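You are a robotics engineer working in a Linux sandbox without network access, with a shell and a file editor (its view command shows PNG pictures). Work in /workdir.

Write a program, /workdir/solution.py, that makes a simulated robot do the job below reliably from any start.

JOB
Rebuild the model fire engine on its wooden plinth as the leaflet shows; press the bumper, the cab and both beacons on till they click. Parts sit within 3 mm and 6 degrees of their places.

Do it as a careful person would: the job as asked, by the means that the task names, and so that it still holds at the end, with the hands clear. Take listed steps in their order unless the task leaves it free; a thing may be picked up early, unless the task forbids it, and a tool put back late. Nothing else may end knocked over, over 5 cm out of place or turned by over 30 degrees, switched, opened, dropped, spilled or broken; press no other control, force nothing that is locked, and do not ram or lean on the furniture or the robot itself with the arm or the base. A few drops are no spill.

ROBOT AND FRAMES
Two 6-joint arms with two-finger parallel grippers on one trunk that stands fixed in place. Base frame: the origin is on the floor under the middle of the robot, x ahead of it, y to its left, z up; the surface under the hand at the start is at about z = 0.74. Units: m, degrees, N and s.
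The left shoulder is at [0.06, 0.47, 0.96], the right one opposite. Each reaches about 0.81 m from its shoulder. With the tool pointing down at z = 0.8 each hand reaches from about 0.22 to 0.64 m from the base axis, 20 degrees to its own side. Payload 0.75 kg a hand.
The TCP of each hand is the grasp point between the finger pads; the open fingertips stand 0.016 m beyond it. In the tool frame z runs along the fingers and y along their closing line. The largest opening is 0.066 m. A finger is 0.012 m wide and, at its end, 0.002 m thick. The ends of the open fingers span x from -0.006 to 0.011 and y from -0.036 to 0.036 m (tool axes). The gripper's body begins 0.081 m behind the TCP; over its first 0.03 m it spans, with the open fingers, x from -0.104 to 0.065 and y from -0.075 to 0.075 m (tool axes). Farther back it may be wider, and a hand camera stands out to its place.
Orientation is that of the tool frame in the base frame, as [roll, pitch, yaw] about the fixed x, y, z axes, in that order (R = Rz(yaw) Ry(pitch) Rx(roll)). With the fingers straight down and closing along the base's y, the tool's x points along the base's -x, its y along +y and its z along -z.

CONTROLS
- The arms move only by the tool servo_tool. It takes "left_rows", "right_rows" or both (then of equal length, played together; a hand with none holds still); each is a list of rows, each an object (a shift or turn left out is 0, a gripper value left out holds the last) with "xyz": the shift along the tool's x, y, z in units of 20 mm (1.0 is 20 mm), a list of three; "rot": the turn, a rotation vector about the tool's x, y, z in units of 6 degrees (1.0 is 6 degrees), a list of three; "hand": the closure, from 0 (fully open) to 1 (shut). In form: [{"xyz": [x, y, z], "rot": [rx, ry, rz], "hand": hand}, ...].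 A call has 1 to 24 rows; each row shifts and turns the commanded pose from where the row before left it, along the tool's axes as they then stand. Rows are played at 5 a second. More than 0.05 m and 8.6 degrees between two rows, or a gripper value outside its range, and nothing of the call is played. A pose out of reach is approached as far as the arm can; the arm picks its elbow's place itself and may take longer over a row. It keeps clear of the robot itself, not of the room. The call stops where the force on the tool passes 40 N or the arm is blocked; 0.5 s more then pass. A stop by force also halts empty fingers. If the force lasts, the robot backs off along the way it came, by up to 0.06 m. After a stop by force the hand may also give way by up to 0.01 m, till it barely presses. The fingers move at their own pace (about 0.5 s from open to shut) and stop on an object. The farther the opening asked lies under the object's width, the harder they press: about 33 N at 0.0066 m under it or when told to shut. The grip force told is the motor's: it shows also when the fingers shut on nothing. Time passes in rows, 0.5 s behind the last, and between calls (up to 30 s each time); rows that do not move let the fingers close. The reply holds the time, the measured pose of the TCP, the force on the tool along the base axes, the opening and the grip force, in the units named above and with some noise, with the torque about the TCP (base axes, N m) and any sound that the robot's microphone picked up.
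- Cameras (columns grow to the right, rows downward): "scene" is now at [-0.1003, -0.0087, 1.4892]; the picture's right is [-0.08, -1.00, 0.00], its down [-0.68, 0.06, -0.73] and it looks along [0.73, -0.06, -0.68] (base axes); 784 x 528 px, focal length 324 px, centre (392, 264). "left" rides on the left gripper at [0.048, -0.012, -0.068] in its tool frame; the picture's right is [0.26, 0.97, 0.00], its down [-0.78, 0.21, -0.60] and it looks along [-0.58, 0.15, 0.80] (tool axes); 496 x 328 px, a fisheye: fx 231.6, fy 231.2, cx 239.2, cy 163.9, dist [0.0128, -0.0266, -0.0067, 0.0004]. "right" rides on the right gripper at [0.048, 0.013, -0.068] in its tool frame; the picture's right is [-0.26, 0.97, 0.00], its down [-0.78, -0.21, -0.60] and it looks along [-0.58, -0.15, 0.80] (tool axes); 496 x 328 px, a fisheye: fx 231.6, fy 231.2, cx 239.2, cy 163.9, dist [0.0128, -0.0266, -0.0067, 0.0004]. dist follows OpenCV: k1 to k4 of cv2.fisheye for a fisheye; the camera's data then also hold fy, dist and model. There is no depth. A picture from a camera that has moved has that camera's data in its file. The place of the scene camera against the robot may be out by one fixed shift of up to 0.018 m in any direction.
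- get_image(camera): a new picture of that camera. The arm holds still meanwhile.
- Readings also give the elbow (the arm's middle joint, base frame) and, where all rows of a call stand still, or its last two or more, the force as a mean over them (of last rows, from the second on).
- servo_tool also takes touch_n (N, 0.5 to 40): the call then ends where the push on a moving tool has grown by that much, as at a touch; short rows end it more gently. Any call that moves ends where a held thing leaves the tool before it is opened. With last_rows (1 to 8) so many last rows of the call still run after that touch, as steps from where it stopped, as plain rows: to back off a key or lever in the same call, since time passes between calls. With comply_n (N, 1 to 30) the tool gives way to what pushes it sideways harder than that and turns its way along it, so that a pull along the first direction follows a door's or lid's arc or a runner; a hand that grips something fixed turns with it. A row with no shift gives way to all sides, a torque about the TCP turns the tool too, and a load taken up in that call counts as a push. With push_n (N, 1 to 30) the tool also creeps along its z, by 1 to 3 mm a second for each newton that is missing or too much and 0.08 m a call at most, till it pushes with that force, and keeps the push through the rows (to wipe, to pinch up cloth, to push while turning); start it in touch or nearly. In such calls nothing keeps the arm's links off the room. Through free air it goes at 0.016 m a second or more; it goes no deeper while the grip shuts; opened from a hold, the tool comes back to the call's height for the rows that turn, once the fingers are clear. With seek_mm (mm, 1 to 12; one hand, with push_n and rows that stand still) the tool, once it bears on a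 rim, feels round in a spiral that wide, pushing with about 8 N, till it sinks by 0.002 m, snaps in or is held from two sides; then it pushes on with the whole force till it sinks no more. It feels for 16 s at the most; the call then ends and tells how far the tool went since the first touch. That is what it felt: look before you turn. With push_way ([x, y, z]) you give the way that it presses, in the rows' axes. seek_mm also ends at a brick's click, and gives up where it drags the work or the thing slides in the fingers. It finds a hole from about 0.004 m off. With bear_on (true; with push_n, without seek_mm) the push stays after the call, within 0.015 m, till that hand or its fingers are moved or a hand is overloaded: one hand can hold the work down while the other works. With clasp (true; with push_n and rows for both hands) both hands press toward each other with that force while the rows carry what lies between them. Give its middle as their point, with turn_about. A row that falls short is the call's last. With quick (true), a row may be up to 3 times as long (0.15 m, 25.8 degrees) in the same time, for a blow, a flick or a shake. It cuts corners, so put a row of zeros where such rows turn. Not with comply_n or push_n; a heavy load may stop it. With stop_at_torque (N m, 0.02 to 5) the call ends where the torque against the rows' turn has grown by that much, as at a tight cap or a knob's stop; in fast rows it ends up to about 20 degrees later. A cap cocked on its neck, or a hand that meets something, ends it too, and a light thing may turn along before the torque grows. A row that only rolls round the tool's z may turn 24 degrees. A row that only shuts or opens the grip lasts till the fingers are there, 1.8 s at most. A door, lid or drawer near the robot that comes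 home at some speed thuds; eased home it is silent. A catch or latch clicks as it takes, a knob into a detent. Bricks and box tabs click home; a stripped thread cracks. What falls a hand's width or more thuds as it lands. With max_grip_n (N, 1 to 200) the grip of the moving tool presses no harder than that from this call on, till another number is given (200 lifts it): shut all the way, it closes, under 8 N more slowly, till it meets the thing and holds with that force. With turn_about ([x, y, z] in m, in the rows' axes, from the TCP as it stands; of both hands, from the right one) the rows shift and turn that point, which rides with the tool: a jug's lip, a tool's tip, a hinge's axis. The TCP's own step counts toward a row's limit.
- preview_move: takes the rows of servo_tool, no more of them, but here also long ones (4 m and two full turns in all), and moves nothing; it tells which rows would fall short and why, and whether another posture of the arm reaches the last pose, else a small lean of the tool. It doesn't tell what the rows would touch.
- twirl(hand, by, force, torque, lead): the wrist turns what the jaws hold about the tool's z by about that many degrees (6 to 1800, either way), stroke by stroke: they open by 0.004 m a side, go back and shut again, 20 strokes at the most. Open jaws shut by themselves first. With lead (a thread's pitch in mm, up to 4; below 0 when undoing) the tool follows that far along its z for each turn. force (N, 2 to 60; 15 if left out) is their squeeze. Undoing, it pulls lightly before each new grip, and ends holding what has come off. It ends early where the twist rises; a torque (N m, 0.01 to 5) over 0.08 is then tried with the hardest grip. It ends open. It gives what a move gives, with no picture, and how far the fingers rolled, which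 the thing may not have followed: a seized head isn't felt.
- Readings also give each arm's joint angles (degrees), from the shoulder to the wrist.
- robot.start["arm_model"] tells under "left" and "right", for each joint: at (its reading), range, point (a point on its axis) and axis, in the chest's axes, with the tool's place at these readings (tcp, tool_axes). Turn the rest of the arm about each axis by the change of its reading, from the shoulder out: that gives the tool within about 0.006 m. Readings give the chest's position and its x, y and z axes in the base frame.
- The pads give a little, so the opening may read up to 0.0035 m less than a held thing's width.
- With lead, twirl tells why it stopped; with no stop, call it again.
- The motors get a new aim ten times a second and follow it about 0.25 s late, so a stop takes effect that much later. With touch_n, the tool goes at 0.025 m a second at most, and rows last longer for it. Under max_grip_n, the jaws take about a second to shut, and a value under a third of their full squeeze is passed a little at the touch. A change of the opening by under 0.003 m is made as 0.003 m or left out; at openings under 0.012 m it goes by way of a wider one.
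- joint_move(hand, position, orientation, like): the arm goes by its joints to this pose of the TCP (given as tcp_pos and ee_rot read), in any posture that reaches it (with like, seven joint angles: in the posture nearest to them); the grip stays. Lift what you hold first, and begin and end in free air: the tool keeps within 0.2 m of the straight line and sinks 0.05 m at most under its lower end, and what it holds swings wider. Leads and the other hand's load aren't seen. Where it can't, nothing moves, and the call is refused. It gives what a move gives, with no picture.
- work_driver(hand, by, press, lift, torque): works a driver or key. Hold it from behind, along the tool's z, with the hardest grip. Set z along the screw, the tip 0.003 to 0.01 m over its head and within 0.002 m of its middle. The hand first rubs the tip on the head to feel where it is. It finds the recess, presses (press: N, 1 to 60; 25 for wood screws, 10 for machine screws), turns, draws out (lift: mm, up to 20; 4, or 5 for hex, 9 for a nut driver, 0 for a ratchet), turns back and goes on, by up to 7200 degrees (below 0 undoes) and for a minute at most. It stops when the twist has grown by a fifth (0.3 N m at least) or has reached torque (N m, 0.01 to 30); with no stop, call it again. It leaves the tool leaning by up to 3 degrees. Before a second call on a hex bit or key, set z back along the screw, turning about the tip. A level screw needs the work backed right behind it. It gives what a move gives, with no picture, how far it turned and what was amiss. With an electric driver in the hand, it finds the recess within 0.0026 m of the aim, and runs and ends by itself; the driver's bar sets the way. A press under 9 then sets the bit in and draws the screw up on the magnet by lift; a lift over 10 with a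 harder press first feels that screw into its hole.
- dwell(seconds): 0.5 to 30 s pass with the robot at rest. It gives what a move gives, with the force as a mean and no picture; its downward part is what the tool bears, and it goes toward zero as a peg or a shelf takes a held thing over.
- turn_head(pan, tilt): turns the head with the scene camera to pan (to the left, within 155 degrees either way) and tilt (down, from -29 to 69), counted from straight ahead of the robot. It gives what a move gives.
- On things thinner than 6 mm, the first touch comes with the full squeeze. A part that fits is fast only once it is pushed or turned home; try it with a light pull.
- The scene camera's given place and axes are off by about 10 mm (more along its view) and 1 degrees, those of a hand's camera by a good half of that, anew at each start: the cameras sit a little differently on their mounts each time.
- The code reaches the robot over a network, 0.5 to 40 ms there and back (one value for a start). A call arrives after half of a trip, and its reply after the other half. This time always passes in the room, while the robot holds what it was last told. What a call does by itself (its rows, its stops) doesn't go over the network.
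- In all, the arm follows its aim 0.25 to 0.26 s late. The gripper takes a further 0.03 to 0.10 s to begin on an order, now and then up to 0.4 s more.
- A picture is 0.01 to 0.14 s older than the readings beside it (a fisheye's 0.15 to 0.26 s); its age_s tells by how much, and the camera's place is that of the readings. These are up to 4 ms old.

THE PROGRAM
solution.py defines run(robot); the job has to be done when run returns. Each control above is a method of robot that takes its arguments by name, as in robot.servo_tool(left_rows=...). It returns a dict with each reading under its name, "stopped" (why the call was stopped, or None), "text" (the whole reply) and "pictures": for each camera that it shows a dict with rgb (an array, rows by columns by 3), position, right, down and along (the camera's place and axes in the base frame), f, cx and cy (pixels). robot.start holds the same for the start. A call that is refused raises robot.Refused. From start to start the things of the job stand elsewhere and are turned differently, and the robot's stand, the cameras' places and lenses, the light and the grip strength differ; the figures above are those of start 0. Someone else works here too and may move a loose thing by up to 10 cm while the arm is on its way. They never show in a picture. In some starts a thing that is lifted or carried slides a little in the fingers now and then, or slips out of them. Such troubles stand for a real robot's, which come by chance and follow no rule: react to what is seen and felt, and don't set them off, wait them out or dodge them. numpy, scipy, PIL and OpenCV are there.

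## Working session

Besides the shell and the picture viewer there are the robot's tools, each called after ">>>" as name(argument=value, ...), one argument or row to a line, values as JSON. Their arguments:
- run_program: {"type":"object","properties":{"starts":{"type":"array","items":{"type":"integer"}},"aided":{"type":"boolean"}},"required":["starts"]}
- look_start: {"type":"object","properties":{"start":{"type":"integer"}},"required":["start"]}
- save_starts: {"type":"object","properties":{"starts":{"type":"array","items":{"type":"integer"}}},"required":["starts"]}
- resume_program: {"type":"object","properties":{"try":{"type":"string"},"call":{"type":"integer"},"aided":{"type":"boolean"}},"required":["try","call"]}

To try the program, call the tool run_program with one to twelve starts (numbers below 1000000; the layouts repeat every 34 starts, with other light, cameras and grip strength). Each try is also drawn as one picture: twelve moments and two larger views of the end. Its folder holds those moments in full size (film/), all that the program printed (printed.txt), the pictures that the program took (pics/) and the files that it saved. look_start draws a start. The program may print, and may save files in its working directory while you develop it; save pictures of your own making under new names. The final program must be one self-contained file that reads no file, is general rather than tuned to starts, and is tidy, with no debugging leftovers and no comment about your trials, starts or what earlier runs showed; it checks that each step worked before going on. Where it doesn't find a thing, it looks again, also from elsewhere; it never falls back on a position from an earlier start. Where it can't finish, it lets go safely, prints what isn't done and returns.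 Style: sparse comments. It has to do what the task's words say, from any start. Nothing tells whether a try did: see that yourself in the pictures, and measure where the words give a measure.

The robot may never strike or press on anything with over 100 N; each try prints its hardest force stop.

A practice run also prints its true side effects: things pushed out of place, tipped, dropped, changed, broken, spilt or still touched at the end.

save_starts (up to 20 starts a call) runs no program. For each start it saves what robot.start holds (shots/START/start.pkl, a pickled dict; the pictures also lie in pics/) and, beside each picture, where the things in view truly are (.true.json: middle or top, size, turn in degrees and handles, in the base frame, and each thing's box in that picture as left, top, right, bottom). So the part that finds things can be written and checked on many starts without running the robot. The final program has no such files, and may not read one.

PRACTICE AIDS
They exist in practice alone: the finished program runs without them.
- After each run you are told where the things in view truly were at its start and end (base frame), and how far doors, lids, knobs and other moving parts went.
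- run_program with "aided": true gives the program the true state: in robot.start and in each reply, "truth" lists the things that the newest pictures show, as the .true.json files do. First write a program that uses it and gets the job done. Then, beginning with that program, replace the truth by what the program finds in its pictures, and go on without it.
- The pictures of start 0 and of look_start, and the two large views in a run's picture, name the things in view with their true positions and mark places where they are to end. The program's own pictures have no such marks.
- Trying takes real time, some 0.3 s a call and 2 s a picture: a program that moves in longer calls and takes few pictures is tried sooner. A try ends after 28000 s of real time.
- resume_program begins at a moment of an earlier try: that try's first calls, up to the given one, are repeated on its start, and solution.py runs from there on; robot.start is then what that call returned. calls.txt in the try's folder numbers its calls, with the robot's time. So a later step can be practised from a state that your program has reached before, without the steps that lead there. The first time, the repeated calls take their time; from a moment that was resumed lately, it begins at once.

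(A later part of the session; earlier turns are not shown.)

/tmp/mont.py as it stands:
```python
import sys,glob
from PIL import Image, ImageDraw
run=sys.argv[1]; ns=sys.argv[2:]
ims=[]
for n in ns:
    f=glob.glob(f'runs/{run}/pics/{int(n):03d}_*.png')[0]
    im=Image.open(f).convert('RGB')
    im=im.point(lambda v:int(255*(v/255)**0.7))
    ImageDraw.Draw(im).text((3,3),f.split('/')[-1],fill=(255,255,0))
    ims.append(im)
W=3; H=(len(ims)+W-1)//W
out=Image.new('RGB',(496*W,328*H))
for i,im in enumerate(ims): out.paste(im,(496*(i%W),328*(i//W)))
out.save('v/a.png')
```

View /workdir/v/a.png

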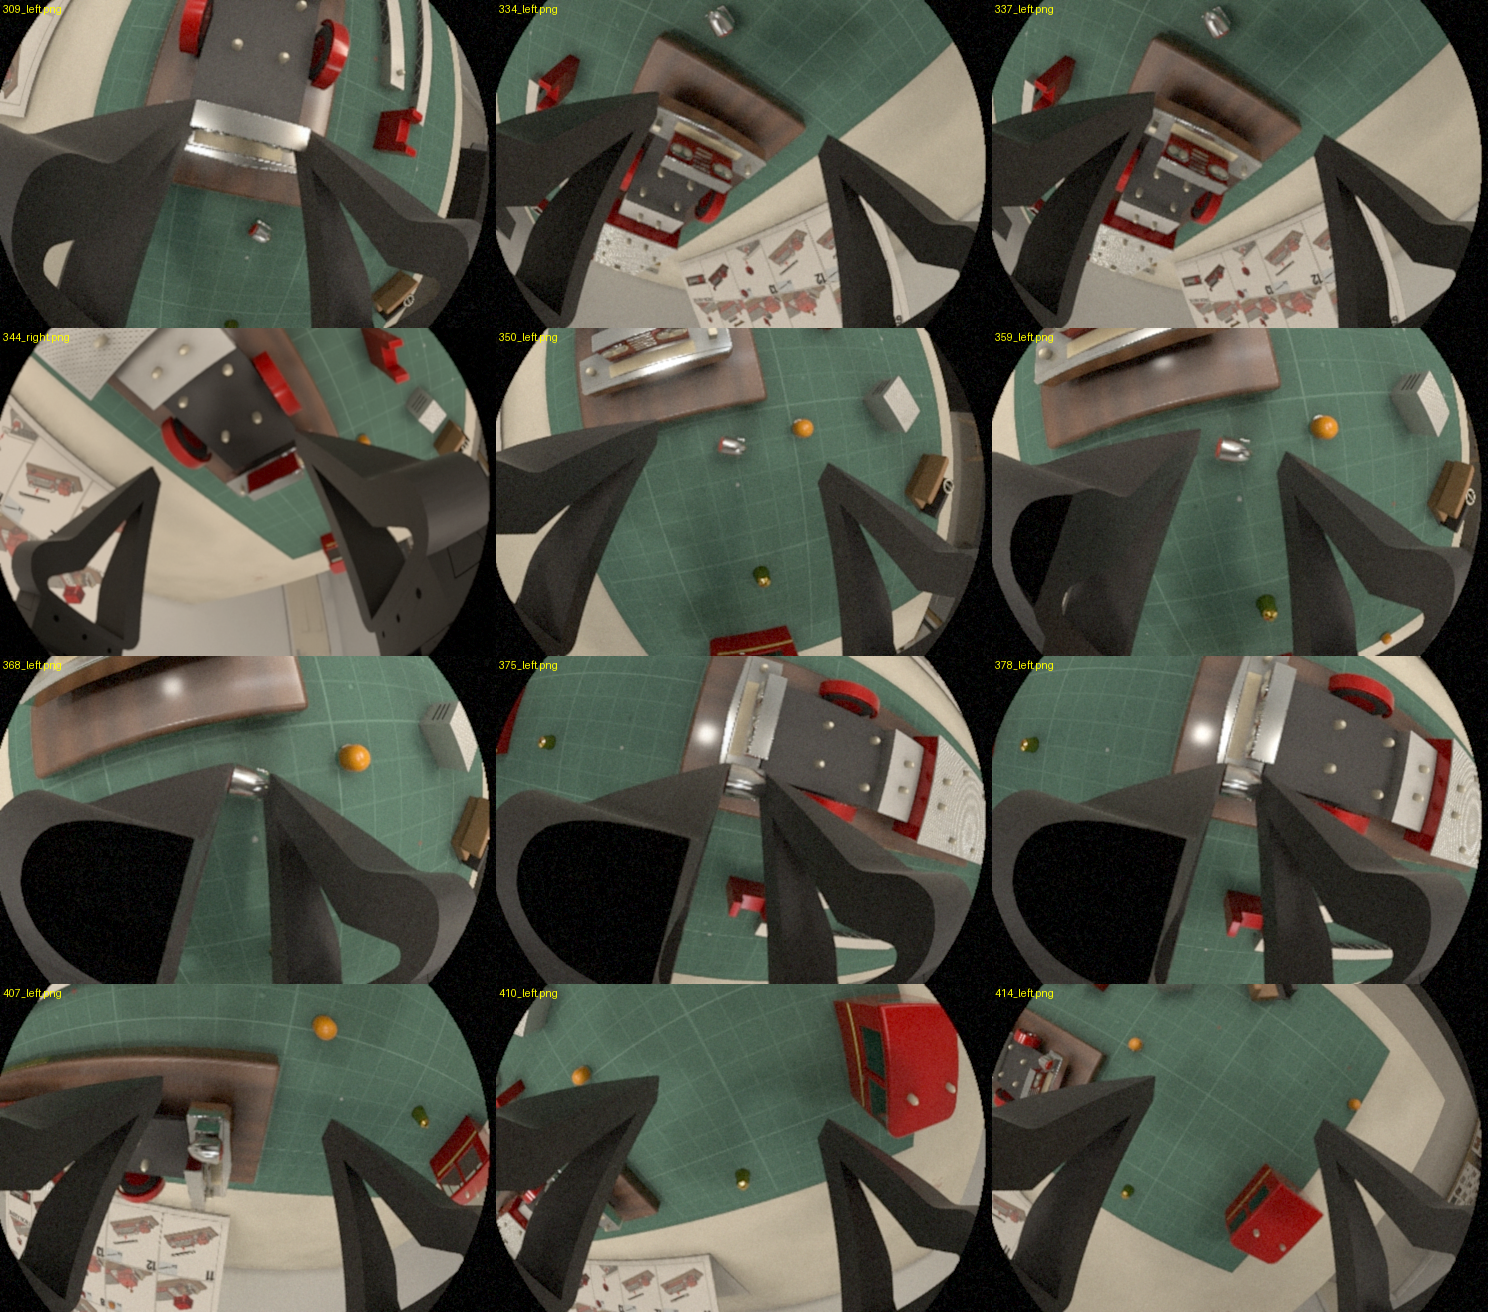

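```bash
cd /workdir && ./py /tmp/mont.py 047_start229 430 440 444 460 466 471 482 488 492 521 550 577
```

```text
(no output)
```

View /workdir/v/a.png

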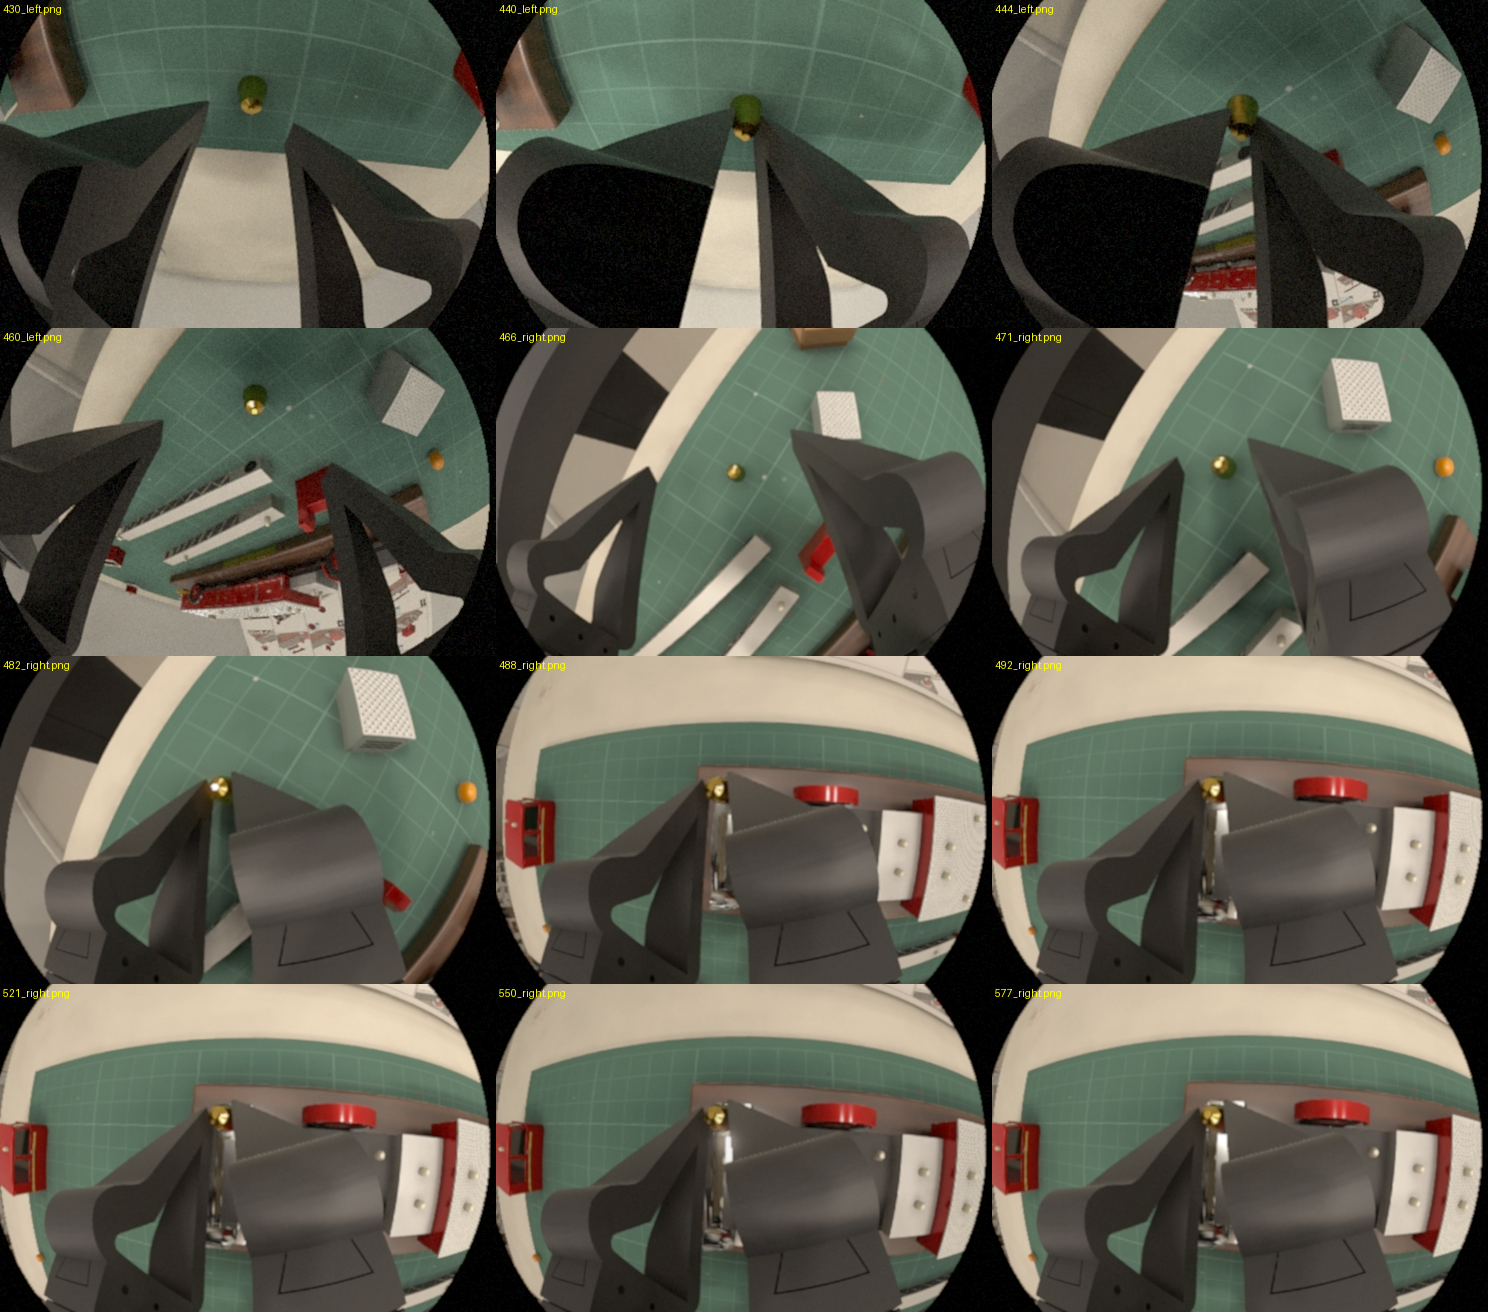

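```bash
cd /workdir && ./py /tmp/mont.py 047_start229 612 641 670 701 731 757 760 763 767 771 775 779
```

```text
(no output)
```

View /workdir/v/a.png

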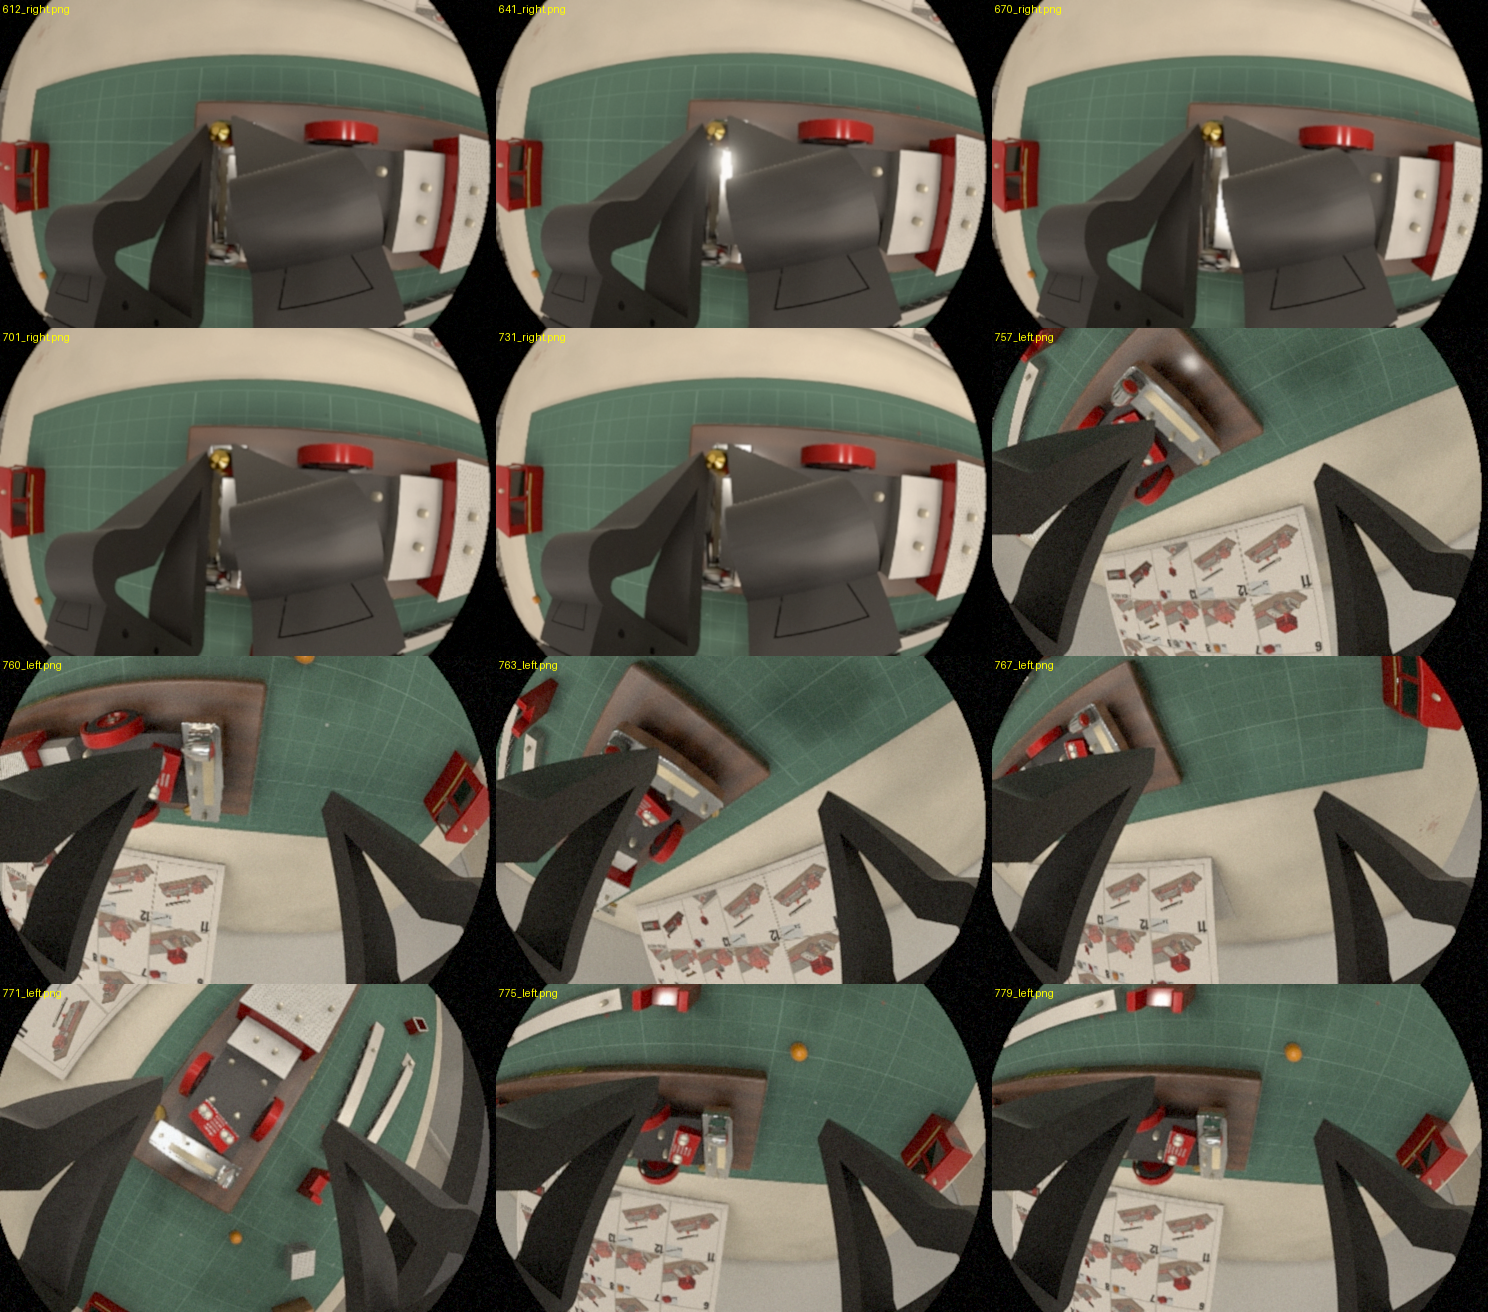

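```bash
cd /workdir && cat src/x_log.py mk.sh; cat src/h_arm.py
```

```text
import pickle, time, traceback
np.set_printoptions(suppress=True, linewidth=220, precision=2)
LOG=[]; NOTES=[]
def fmt(x): return ' '.join('%.2f'%v for v in np.r_[x[:3],x[3:]/DEG])
def note(*a): NOTES.append('[%d] '%len(LOG)+' '.join(str(x) for x in a).replace('np.float64','').replace('array',''))
class Spy:
    def __init__(s,robot):
        s.robot=robot; s.start=robot.start; s.Refused=robot.Refused; s.truth={}; s.n=0; s.see(robot.start); s.cpu=0
    def see(s,r):
        for t in r.get('truth') or []:
            k=t['name']
            if 'beacon' in k:
                ks=[n for n in s.truth if 'beacon' in n]
                d=[np.linalg.norm(np.array(s.truth[n]['centre'])-t['centre']) for n in ks]
                k=ks[int(np.argmin(d))] if ks and (min(d)<.005 or len(ks)==2) else 'amber beacon %d'%len(ks)
            s.truth[k]=t
    def __getattr__(s,name):
        def call(**kw):
            r=getattr(s.robot,name)(**kw); s.see(r); d=dict(r)
            if r.get('pictures'):
                d['pictures']={}
                for c,p in r['pictures'].items(): s.n+=1; d['pictures'][c]={k:v for k,v in p.items() if k!='rgb'}; d['pictures'][c]['n']=s.n
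            LOG.append((name,kw,d))
            odd=[l for l in r.get('text','').split('\n') if l and not l.startswith(('time','left','right','chest','head','stops so','stopped in'))]
            if name!='get_image' and (odd or r.get('stopped')): note('   >>',name,str(r.get('stopped'))[:110],odd)
            return r
        return call
NAMES={'bumper':'front bumper','headlight panel':'headlight panel','siren':'siren','bell':'brass bell','interior':'cab interior','cab':'fire engine cab','left beacon':'amber beacon 0','right beacon':'amber beacon 1','cradle':'boom cradle','engine cover':'engine cover','ladder':'yellow ladder','locker':'tool locker','turret':'boom turret','main boom':'main boom','basket boom':'basket boom','basket':'rescue basket','chassis':'fire engine chassis'}
SHOTS=[]
_look=Arm.look
def look(self):
    g=self.cal.camera(self.q); p=_look(self); p.n=self.robot.n
    if not p.sure or np.abs(offset(p.T,g)[:3]).max()>1.5: note('   look',self.side,p.n,p.sure,fmt(offset(p.T,g)))
    SHOTS.append(dict(n=p.n,side=self.side,T=p.T,mount=self.mount,opening=p.opening,call=len(LOG),things=[(t.kind.name,t.T) for t in self.scene.things if t.kind],load=(self.load.thing.kind.name,self.load.place) if self.load else None))
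    return p
Arm.look=look
_settle=Arm.settle
def settle(self,goal,point=PAD,**k):
    n=len(LOG); m=self.miss(goal,point); r=_settle(self,goal,point,**k)
    if not r or len(LOG)-n>5: note('   settle',r,len(LOG)-n,m,'->',self.miss(goal,point),offset(self.tool,goal)[3:]/DEG,'trim',self.trim/DEG)
    return r
Arm.settle=settle
def dump(extra=None):
    pickle.dump(dict(log=LOG,shots=SHOTS,extra=extra),open('log.pkl','wb')); open('notes.txt','w').write('\n'.join(NOTES)+'\n')
B=[]
def truth_pose(t):
    return B[0].W@pose([*np.array(t['centre'][:2])*1000,t['foot_top_z'][0]*1000],rz(t['yaw']*DEG))
def versus(thing):
    """the truth of this thing against the estimate: centre shift, yaw, true tilt"""
    b=B[0]
    if getattr(b,'W',None) is None: return ''
    name=NAMES[next(n for n,k,*_ in STEPS+[('chassis',CHASSIS)] if k is thing.kind)].rstrip(' 01')
    ts=[t for k,t in b.robot.truth.items() if k.startswith(name)]
    if not ts: return 'no truth'
    d,t=min(((apply(b.W,np.array(t['centre'])*1000)-thing.centre,t) for t in ts),key=lambda p:np.linalg.norm(p[0]))
    return 'TRUTH %s yaw %.0f tilt %s/%.0f'%(d.round(1),rotvec(truth_pose(t)[:3,:3]@thing.T[:3,:3].T)[2]/DEG,t.get('tilt',0),np.arccos(min(1,thing.T[2,2]))/DEG)
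_find=Bench.find
def find(self,kinds,*a,**k):
    t0=time.process_time(); was=list(self.scene.things); _find(self,kinds,*a,**k); tr=self.robot.truth; r=[t for t in self.scene.things if t not in was]
    if len(r)>10 and tr:
        ok=[x for x in r if x.kind.name!='beacon' and NAMES[next(n for n,k,*_ in STEPS if k is x.kind)] in tr]
        A=np.array([tr[NAMES[next(n for n,k,*_ in STEPS if k is x.kind)]]['centre'] for x in ok])*1000; Q=np.array([x.centre for x in ok]); keep=np.ones(len(A),bool)
        for lim in (20,5,2.5,0):
            a=A[keep]-A[keep].mean(0); b=Q[keep]-Q[keep].mean(0)
            th=np.arctan2((a[:,0]*b[:,1]-a[:,1]*b[:,0]).sum(),(a[:,:2]*b[:,:2]).sum()); self.W=pose(Q[keep].mean(0)-rz(th)@A[keep].mean(0),rz(th))
            e=np.linalg.norm(apply(self.W,A)-Q,axis=1); keep=e<max(lim,np.median(e)*2)
    for x in r:
        if len(r)<=10 or x.merit<1.2 or x.lead<.15 or tr and x in ok and e[ok.index(x)]>2.5: note('   found',x.kind.name,x.centre.round(),'%.2f %.2f'%(x.merit,x.lead),versus(x))
    note('   find took %.0f s'%(time.process_time()-t0))
Bench.find=find
_in_hand=Builder.in_hand
def in_hand(self,arm,pic,*a):
    P=arm.load.place; _in_hand(self,arm,pic,*a); note('   in hand',pic.n,fmt(offset(arm.load.place,P)),'width %.1f'%arm.width,versus(arm.load.thing))
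Builder.in_hand=in_hand
_locate=Builder.locate
def locate(self,thing,pic,*a,**k):
    P=thing.T; r=_locate(self,thing,pic,*a,**k); note('   locate',pic.n,fmt(offset(thing.T,P)),'share %.2f'%r,versus(thing)); return r
Builder.locate=locate
_inspect=Builder.inspect
def inspect(self,thing,*a,**k):
    ok=_inspect(self,thing,*a,**k); note('   RESULT',thing.kind.name,self.robot.n,ok,versus(thing)); return ok
Builder.inspect=inspect
_init=Builder.__init__
def init(self,robot): _init(self,robot); B.append(self)
Builder.__init__=init
CKPT={}; ALLKINDS={k.name:k for k in [CHASSIS]+[s[1] for s in STEPS]}
def checkpoint(b,tag):
    ts=b.scene.things
    CKPT[len(LOG)]=copy.deepcopy(dict(tag=tag,arms=[{k:(vars(v) if k=='cal' else v) for k,v in vars(a).items() if k not in('robot','scene','load')} for a in b.arms],
        loads=[a.load and dict(vars(a.load),thing=ts.index(a.load.thing)) for a in b.arms],
        things=[(t.kind and t.kind.name,t.T) for t in ts],fallen=[t.fallen for t in ts],built={n:ts.index(t) for n,t in b.built.items()},clues=b.clues,
        midline=b.scene.midline,W=getattr(b,'W',None),truth=b.robot.truth))
    note('CKPT',tag)
def restore(b,c):
    for a,d in zip(b.arms,c['arms']):
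        vars(a.cal).update(d.pop('cal')); vars(a).update(d)
    fixed=[b.scene.board.shape,EASEL,WALL,FOOT]
    ts=b.scene.things=[Thing(ALLKINDS[k].shape,T,ALLKINDS[k]) if k else Thing(fixed[i],T) for i,(k,T) in enumerate(c['things'])]
    b.scene.board,b.easel,b.scene.midline,b.W,b.robot.truth=ts[0],ts[1],c['midline'],c['W'],c['truth']
    for t,f in zip(ts,c.get('fallen',[])): t.fallen=f
    b.built={n:ts[i] for n,i in c['built'].items()}; b.clues=c.get('clues',[])
    for a,l in zip(b.arms,c['loads']):
        if l: a.load=Load.__new__(Load); vars(a.load).update(l,thing=ts[l['thing']])
_transfer=Builder.transfer
def transfer(self,step,*a): checkpoint(self,step[0]); return _transfer(self,step,*a)
Builder.transfer=transfer
_press_home=Builder.press_home
def press_home(self,thing): checkpoint(self,'press '+thing.kind.name); return _press_home(self,thing)
Builder.press_home=press_home
RESUME=None; EXPERIMENT=None
_run=run
def run(robot):
    spy=Spy(robot)
    try:
        if RESUME:
            start,cs=pickle.load(open('/workdir/runs/%s/ckpt.pkl'%RESUME[0],'rb')); spy.start=start; b=Builder(spy); restore(b,cs[RESUME[1]]); LOG.extend([('old',{},{})]*RESUME[1])
            (EXPERIMENT or Builder.build)(b)
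        else: _run(spy)
    except Exception: note(traceback.format_exc()); print(traceback.format_exc()[-600:])
    finally:
        b=B[0]; import resource; note('cpu %.0f rss %.0f'%(time.process_time(),resource.getrusage(0).ru_maxrss/1024))
        print('built',len(b.built)-1,'calls',len(LOG),'pictures',spy.n,'troubles',[n.split('TROUBLE')[1] for n in NOTES if 'TROUBLE' in n])
        dump(dict(W=getattr(b,'W',None),built={n:t.T for n,t in b.built.items()},easel=b.easel.T))
        pickle.dump((spy.start,CKPT),open('ckpt.pkl','wb'))
#!/bin/bash
cd /workdir
if [ $# = 0 ]; then cat src/[a-w]_*.py | grep -v '^ *note(' > solution.py; else cat src/[a-w]_*.py $(for f in "$@"; do echo src/$f.py; done) > solution.py; fi
python3 -m py_compile solution.py


# Moving an arm

OPEN = 66.0
LOWEST, HIGHEST = np.array([[-100, -95, 29, -160, 18, -165], [100, 68.5, 170, 160, 120, 165]]) * DEG
BIG = np.array([False, True, True, False, False, False])
STIFFNESS = 7 / DEG  # of the big joints, in N m


class Trouble(Exception):
    """Something didn't go as planned."""


class Defeat(Exception):
    """The job can't be finished."""


def sag(q):
    return (np.array([0, 1.3 * gravity_load(q)[1], 0.65, 0, 0, 0])) * DEG


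def stiction(q):
    return np.array([0.17, 0.2 + 0.65 * abs(gravity_load(q)[1]), 0.3, 0.2, 0.2, 0.2]) * DEG


class Arm:
    """One arm. Its poses are the gripper's true ones in the world frame."""

    def __init__(self, robot, side, world_from_base, scene):
        self.robot, self.side, self.scene = robot, side, scene
        self.outward = 1 if side == "left" else -1
        self.shoulder = np.array([60, 470 * self.outward, 960.0])
        self.home = inverse(self.shoulder, pose((290, 480 * self.outward, 990), ry(np.pi)))[0]
        self.sounds = ""
        self.read(robot.start)
        self.mount = inv(self.reading) @ Picture(robot.start["pictures"][side]).told
        self.cal = Calibration(self.shoulder, self.mount, world_from_base)
        self.trim, self.told, self.highest = np.zeros(6), None, HIGHEST
        self.load, self.finger_margin, self.parked, self.mats = None, None, False, []

    def read(self, reply):
        turned = Rotation.from_euler("xyz", reply[self.side + "_ee_rot"], degrees=True).as_matrix()
        self.reading = pose(1000 * np.array(reply[self.side + "_tcp_pos"]), turned)
        self.q = inverse(self.shoulder, self.reading)[0]
        self.width = 1000 * reply[self.side + "_gripper_width"]
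        self.reply = reply
        self.sounds += reply.get("heard") or ""

    @property
    def tool(self):
        return self.tool_at(self.q)

    def tool_at(self, q):
        return self.cal.camera(q) @ inv(self.mount)

    @property
    def clicked(self):
        return self.sounds.endswith("snap")

    @property
    def hand(self):
        """The gripper as things that are in the other arm's way."""
        return [Thing(BODY, self.tool)] + [Thing(FINGER, T) for T in finger_poses(self.tool, self.width)]

    def levers(self, q, point):
        """How a point of the tool moves with each joint."""
        here = apply(self.tool_at(q), point)
        return np.array([apply(self.tool_at(q + d), point) - here for d in np.eye(6) * 1e-4]).T * 1e4

    def joints(self, tool):
        return self.cal.joints(tool @ self.mount)

    def strain(self, tools, upright=1.0):
        """How awkward these tool poses are; infinite where out of reach."""
        q, span = self.cal.true_joints(tools @ self.mount)
        q = q - self.cal.x[:6]
        lean = np.arccos(np.clip(-tools[..., 2, 2], -1, 1))
        cost = (upright * (lean / (30 * DEG)) ** 2 + (np.maximum(span - 540, 0) / 35) ** 2
                + 0.3 * (q[..., 5] / np.pi) ** 2
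                + (np.maximum(np.maximum(LOWEST - q, q - HIGHEST) / (15 * DEG) + 1, 0) ** 2).sum(-1))
        return np.where(((q > LOWEST) & (q < self.highest)).all(-1), cost, np.inf)

    def stretch(self):
        """Gives up the shoulder's reserve."""
        self.highest = HIGHEST + np.eye(6)[1] * 1.3 * DEG

    def jump(self, q):
        """Goes by the joints to these readings; this also makes the commanded pose known."""
        self.told = forward(self.shoulder, q - sag(q))
        angles = Rotation.from_matrix(self.told[:3, :3]).as_euler("xyz", degrees=True)
        try:
            self.read(self.robot.joint_move(hand=self.side, position=(self.told[:3, 3] / 1000).tolist(),
                                            orientation=angles.tolist()))
        except self.robot.Refused:
            self.told = forward(self.shoulder, self.q - sag(self.q))

    def play(self, commands, **options):
        """Commands these joint angles in turn. False if the robot stopped short."""
        rows = []
        for q in commands:
            goal = forward(self.shoulder, np.clip(q, LOWEST - 7 * DEG, HIGHEST + 4 * DEG))
            whole = offset(goal, self.told)
            count = int(max(np.linalg.norm(whole[:3]) / 48, np.linalg.norm(whole[3:]) / (8.3 * DEG))) + 1
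            for _ in range(count):
                step = whole.reshape(2, 3) @ self.told[:3, :3] / count
                rows.append({"xyz": (step[0] / 20).tolist(), "rot": (step[1] / (6 * DEG)).tolist()})
                self.told = nudge(self.told, whole / count)
        return all(self.send(rows[i:i + 24], **options) for i in range(0, len(rows), 24))

    def send(self, rows, **options):
        self.read(self.robot.servo_tool(**{self.side + "_rows": rows}, **options))
        if self.reply["stopped"]:
            self.told = self.reading
            if self.load:
                reply = self.robot.servo_tool(**{self.side + "_rows": [{"hand": 1}]})
                self.read(reply | {"stopped": self.reply["stopped"]})
        if self.load and self.width < 1.2:
            raise Trouble("the %s slipped out" % self.load.thing.kind.name)
        return not self.reply["stopped"]

    def grip(self, opening, **options):
        return self.send([{"hand": 1 - opening / OPEN}, {}], **options)

    def glide(self, corners, pace=35.0, rest=1):
        """Runs through these poses on straight legs, easing into each."""
        commands, start, q0 = [], self.tool, self.q
        for corner in corners:
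            q1 = self.joints(corner)
            length = np.linalg.norm((corner - start)[:3, 3])
            count = int(1.3 * max(length / pace, np.abs(q1 - q0).max() / (8 * DEG))) + 1
            for u in np.arange(1, count + 1) / count:
                q = self.joints(self.between(start, corner, 0.5 * u + 0.25 * (1 - np.cos(np.pi * u))))
                commands.append(q - sag(q) + self.trim + np.clip((q1 - q0) / DEG, -1, 1) * stiction(q))
            start, q0 = corner, q1
        going = self.play(commands + commands[-1:] * rest)
        lag = self.q - sag(self.q) - inverse(self.shoulder, self.told)[0]
        if going and (np.abs(lag) > stiction(self.q) + 1.2 * DEG).any() and self.room(self.tool) > 8:
            self.trim[:] = 0
            self.jump(self.q)
        return going

    def between(self, a, b, u):
        q = self.joints(a) * (1 - u) + self.joints(b) * u
        return pose(a[:3, 3] * (1 - u) + b[:3, 3] * u, self.tool_at(q)[:3, :3])

    def room(self, tool):
        skip = [self.load.thing] if self.load else []
        gap = self.scene.hand_gap(tool, self.width, skip, 20)
        return min(gap, self.scene.gap(self.load.thing.shape, tool @ self.load.place, skip, 20)) if self.load else gap

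    def clear(self, a, b, margin):
        swing = np.abs(self.joints(b) - self.joints(a)).max()
        count = int(max(np.linalg.norm((b - a)[:3, 3]) / 15, swing / (7 * DEG))) + 2
        return all(self.room(self.between(a, b, u)) > margin for u in np.linspace(0, 1, count))

    def route(self, start, goal):
        """Up, across at the lowest height that is free, and down."""
        least = 90 if np.linalg.norm((goal - start)[:2, 3]) > 60 and not self.load else 0
        for margin, height in itertools.product((16, 7), max(start[2, 3], goal[2, 3], least) + np.arange(0, 180, 20)):
            a, b = raised(start, height - start[2, 3]), raised(goal, height - goal[2, 3])
            if self.clear(a, b, margin) and all(self.clear(low, high, min(self.room(low) - 2, 4))
                                                for low, high in ((start, a), (goal, b))):
                return [a, b, goal]
        return None

    def travel(self, goal):
        start = self.tool
        corners = self.route(start, goal)
        if corners is None:
            hub = pose((-60, 250 * self.outward, 200), ry(np.pi))
            legs = self.route(start, hub), self.route(hub, goal)
            if None in legs:
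                raise Trouble("no free way for the %s hand" % self.side)
            corners = legs[0] + legs[1]
        corners = [c for c, last in zip(corners, [start] + corners) if np.abs(c - last).max() > 1e-3] or [goal]
        self.parked = False
        if not self.glide(corners):
            raise Trouble("the %s arm was stopped on its way" % self.side)

    def step(self, goal, point=PAD, learn=True):
        """One small move toward the goal against the joints' friction. The big joints make up for the wrist."""
        q = self.joints(goal)
        moves = np.abs(q - self.q) > np.array([0, 0, 0, 0.3, 0.3, 0.25]) * DEG
        q = np.where(moves, q, self.q)
        J = self.levers(q, point)[:, :3]
        q[:3] += np.linalg.solve(J, apply(goal, point) - apply(self.tool_at(q), point))
        moves[:3] = np.abs(q - self.q)[:3] * np.linalg.norm(J, axis=0) > 0.25
        going = self.play([q - sag(q) + self.trim + moves * np.sign(q - self.q) * stiction(q)])
        if learn:
            self.trim = np.clip(self.trim + moves * np.clip(0.6 * (q - self.q), -0.3 * DEG, 0.3 * DEG), -DEG, DEG)
        return going

    def relax(self, weight=0.0):
        """Takes the strain off the joints, but for a downward push of so many newtons."""
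        lead = -weight * BIG * self.levers(self.q, PAD)[2] / 1000 / STIFFNESS
        return self.play([self.q - sag(self.q) + self.trim + lead])

    def miss(self, goal, point=PAD):
        return apply(self.tool, point) - apply(goal, point)

    def settle(self, goal, point=PAD, within=0.6, tries=10):
        for _ in range(tries):
            miss = self.miss(goal, point)
            askew = np.linalg.norm(offset(self.tool, goal)[3:])
            if np.hypot(*miss[:2]) < within and abs(miss[2]) < 1.5 * within and askew < 0.7 * DEG:
                return True
            self.step(goal, point)
        return False

    def lower(self, goal, point, within):
        """Leans down a little till the point is at the goal's height."""
        for dz in (0, -1, -2, -3):
            if self.miss(goal, point)[2] > within:
                self.step(raised(goal, dz), point, learn=False)

    def thread(self, goal, point, mouth, floor):
        """Lowers a point gently through a narrow place so high over its goal, to 'floor' or till it is held up.

        Till it is through it keeps to its arc round the shoulder, so that it doesn't matter when that joint slips.
        """
        arc = self.levers(self.q, point)[:, 1]
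        arc, dz, waits = arc / arc[2] - UP, mouth + 2, 0
        for _ in range(60):
            miss = self.miss(goal, point)
            height, askew = miss[2], np.linalg.norm(offset(self.tool, goal)[3:]) / DEG
            aside = np.hypot(*(miss - arc * (height - mouth))[:2])
            poised = aside <= 0.4 and askew <= 0.7 and mouth + 0.5 < height < mouth + 3.2
            if dz == mouth + 2 and waits < 10 and not poised:
                waits += 1
            elif height < floor or dz < -2 or dz < min(height - 5.2, mouth - 3):
                break
            elif height > mouth - 0.5 and aside > 0.6 and waits < 15:
                waits, dz = waits + 1, max(dz, mouth + 0.5)
            else:
                dz -= 1.5
            aim = pose(UP * dz + arc * (dz - mouth) * (height > mouth - 1.5)) @ goal
            self.step(aim, point, learn=dz > 1 and height < dz + 4.5)
            note("   down %.1f" % dz, self.miss(goal, point), offset(self.tool, goal)[3:] / DEG, self.reply[self.side + "_force"])
        return self.miss(goal, point)[2]

    def press(self, point, spot):
        """Bears down on the spot, harder and harder and rocking a little, till it clicks or the point slips off."""
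        start, hold = self.q, np.zeros(6)
        rocking = np.array([(0, 0, 0, a, b, 0) for a, b in ((1, 0), (0, 1), (-1, 0), (0, -1), (0, 0))]) * 0.6 * DEG
        for force, sway in ((6, 0), (10, 0), (14, 0), (18, 0), (18, 1), (22, 0), (26, 0), (26, 1), (30, 0)):
            miss = apply(self.tool, point) - spot
            if self.clicked or miss[2] < -3 or np.hypot(*miss[:2]) > 3.2:
                break
            torques = -np.r_[1.2 * miss[:2], force] @ self.levers(self.q, point) / 1000
            lead = torques / STIFFNESS + np.sign(torques) * stiction(self.q)
            command = np.where(BIG, self.q + lead, start + hold) - sag(self.q)
            if not self.play(command + (rocking if sway else np.zeros((2, 6)))):
                break
            hold += np.clip(start - self.q, -DEG, DEG)
            note("   press", force, sway, (self.q - start) / DEG, apply(self.tool, point) - spot, self.reply[self.side + "_force"], self.sounds)
        self.relax(6)

    def vantage(self, target, distance, wish):
        """The cost and pose of the best free view of the target. wish(headings, tilts) rates the ways to look."""
        ways = np.array(list(itertools.product(np.arange(0, 360, 10) * DEG, np.arange(0, 56, 7) * DEG, (1, 1.2, 1.45))))
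        tools = np.array([pose(target, rz(heading) @ ry(np.pi - tilt)) @ pose((0, 0, -distance * farther), ry(36 * DEG))
                          for heading, tilt, farther in ways]) @ pose(-self.mount[:3, 3])
        costs = wish(ways[:, 0], ways[:, 1]) + 6 * (ways[:, 2] - 1) + self.strain(tools, 0.1)

        def check(i):
            free = self.room(tools[i]) > 14 and not self.scene.blocks(apply(tools[i], self.mount[:3, 3]), target)
            return 0 if free else np.inf, tools[i]

        return (cheapest(costs, check, 400) or (None, np.inf, None))[1:]

    def look(self):
        self.read(self.robot.dwell(seconds=0.5))
        pic = Picture(self.robot.get_image(camera=self.side)["pictures"][self.side])
        sight = sight_grid(pic, self.cal.camera(self.q), self.cal.doubt(self.q))
        if sight:
            self.cal.learn(self.q, *sight)
        pic.T, pic.opening = self.cal.camera(self.q), self.width
        pic.sure, pic.sightings = bool(sight), self.cal.sightings
        if self.finger_margin:
            self.mask_fingers(pic)
        return pic

    def appraise(self, *pictures):
        """Works out what in these pictures isn't the bare table, by the mat's colour in this camera."""
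        for pic in pictures:
            mat = grown(pic.green, -3) & pic.free
            if mat.sum() > 3000:
                self.mats.append(np.median(tints(pic)[mat], 0))
        for pic in pictures:
            pic.mat = np.median(self.mats, 0)
            pic.evidence = paint_evidence(pic)
        return pictures[-1]

    def mask_fingers(self, pic):
        for T in finger_poses(pic.T @ inv(self.mount), pic.opening):
            pic.free = (pic.free & ~grown(pic.covered(FINGERTIP.solids, T), self.finger_margin)
                        & ~grown(pic.covered(KNUCKLE, T), 2 * self.finger_margin))

    def fit_fingers(self, pictures):
        """Finds how the camera sits against the fingers."""
        guess = inv(nudge(self.cal.mount, self.cal.x[12:18]))
        views = []
        for pic in pictures:
            tips = pic.seen_from(np.eye(4))
            for place in finger_poses(np.eye(4), pic.opening):
                cut = [(BLACK, block(BLACK, 25, (-10, 25), (-22, 30))[1])]
                views.append((tips.seen_from(np.eye(4), pic.frame & tips.covered(cut, guess @ place)), place, []))
        tool, _, share = fit_shape(FINGERTIP, guess, views, spread(2.5, 2.5), (14, 10, 7, 5, 3, 2, 2))
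        self.mount, self.finger_margin = inv(tool), 3
        return share
```

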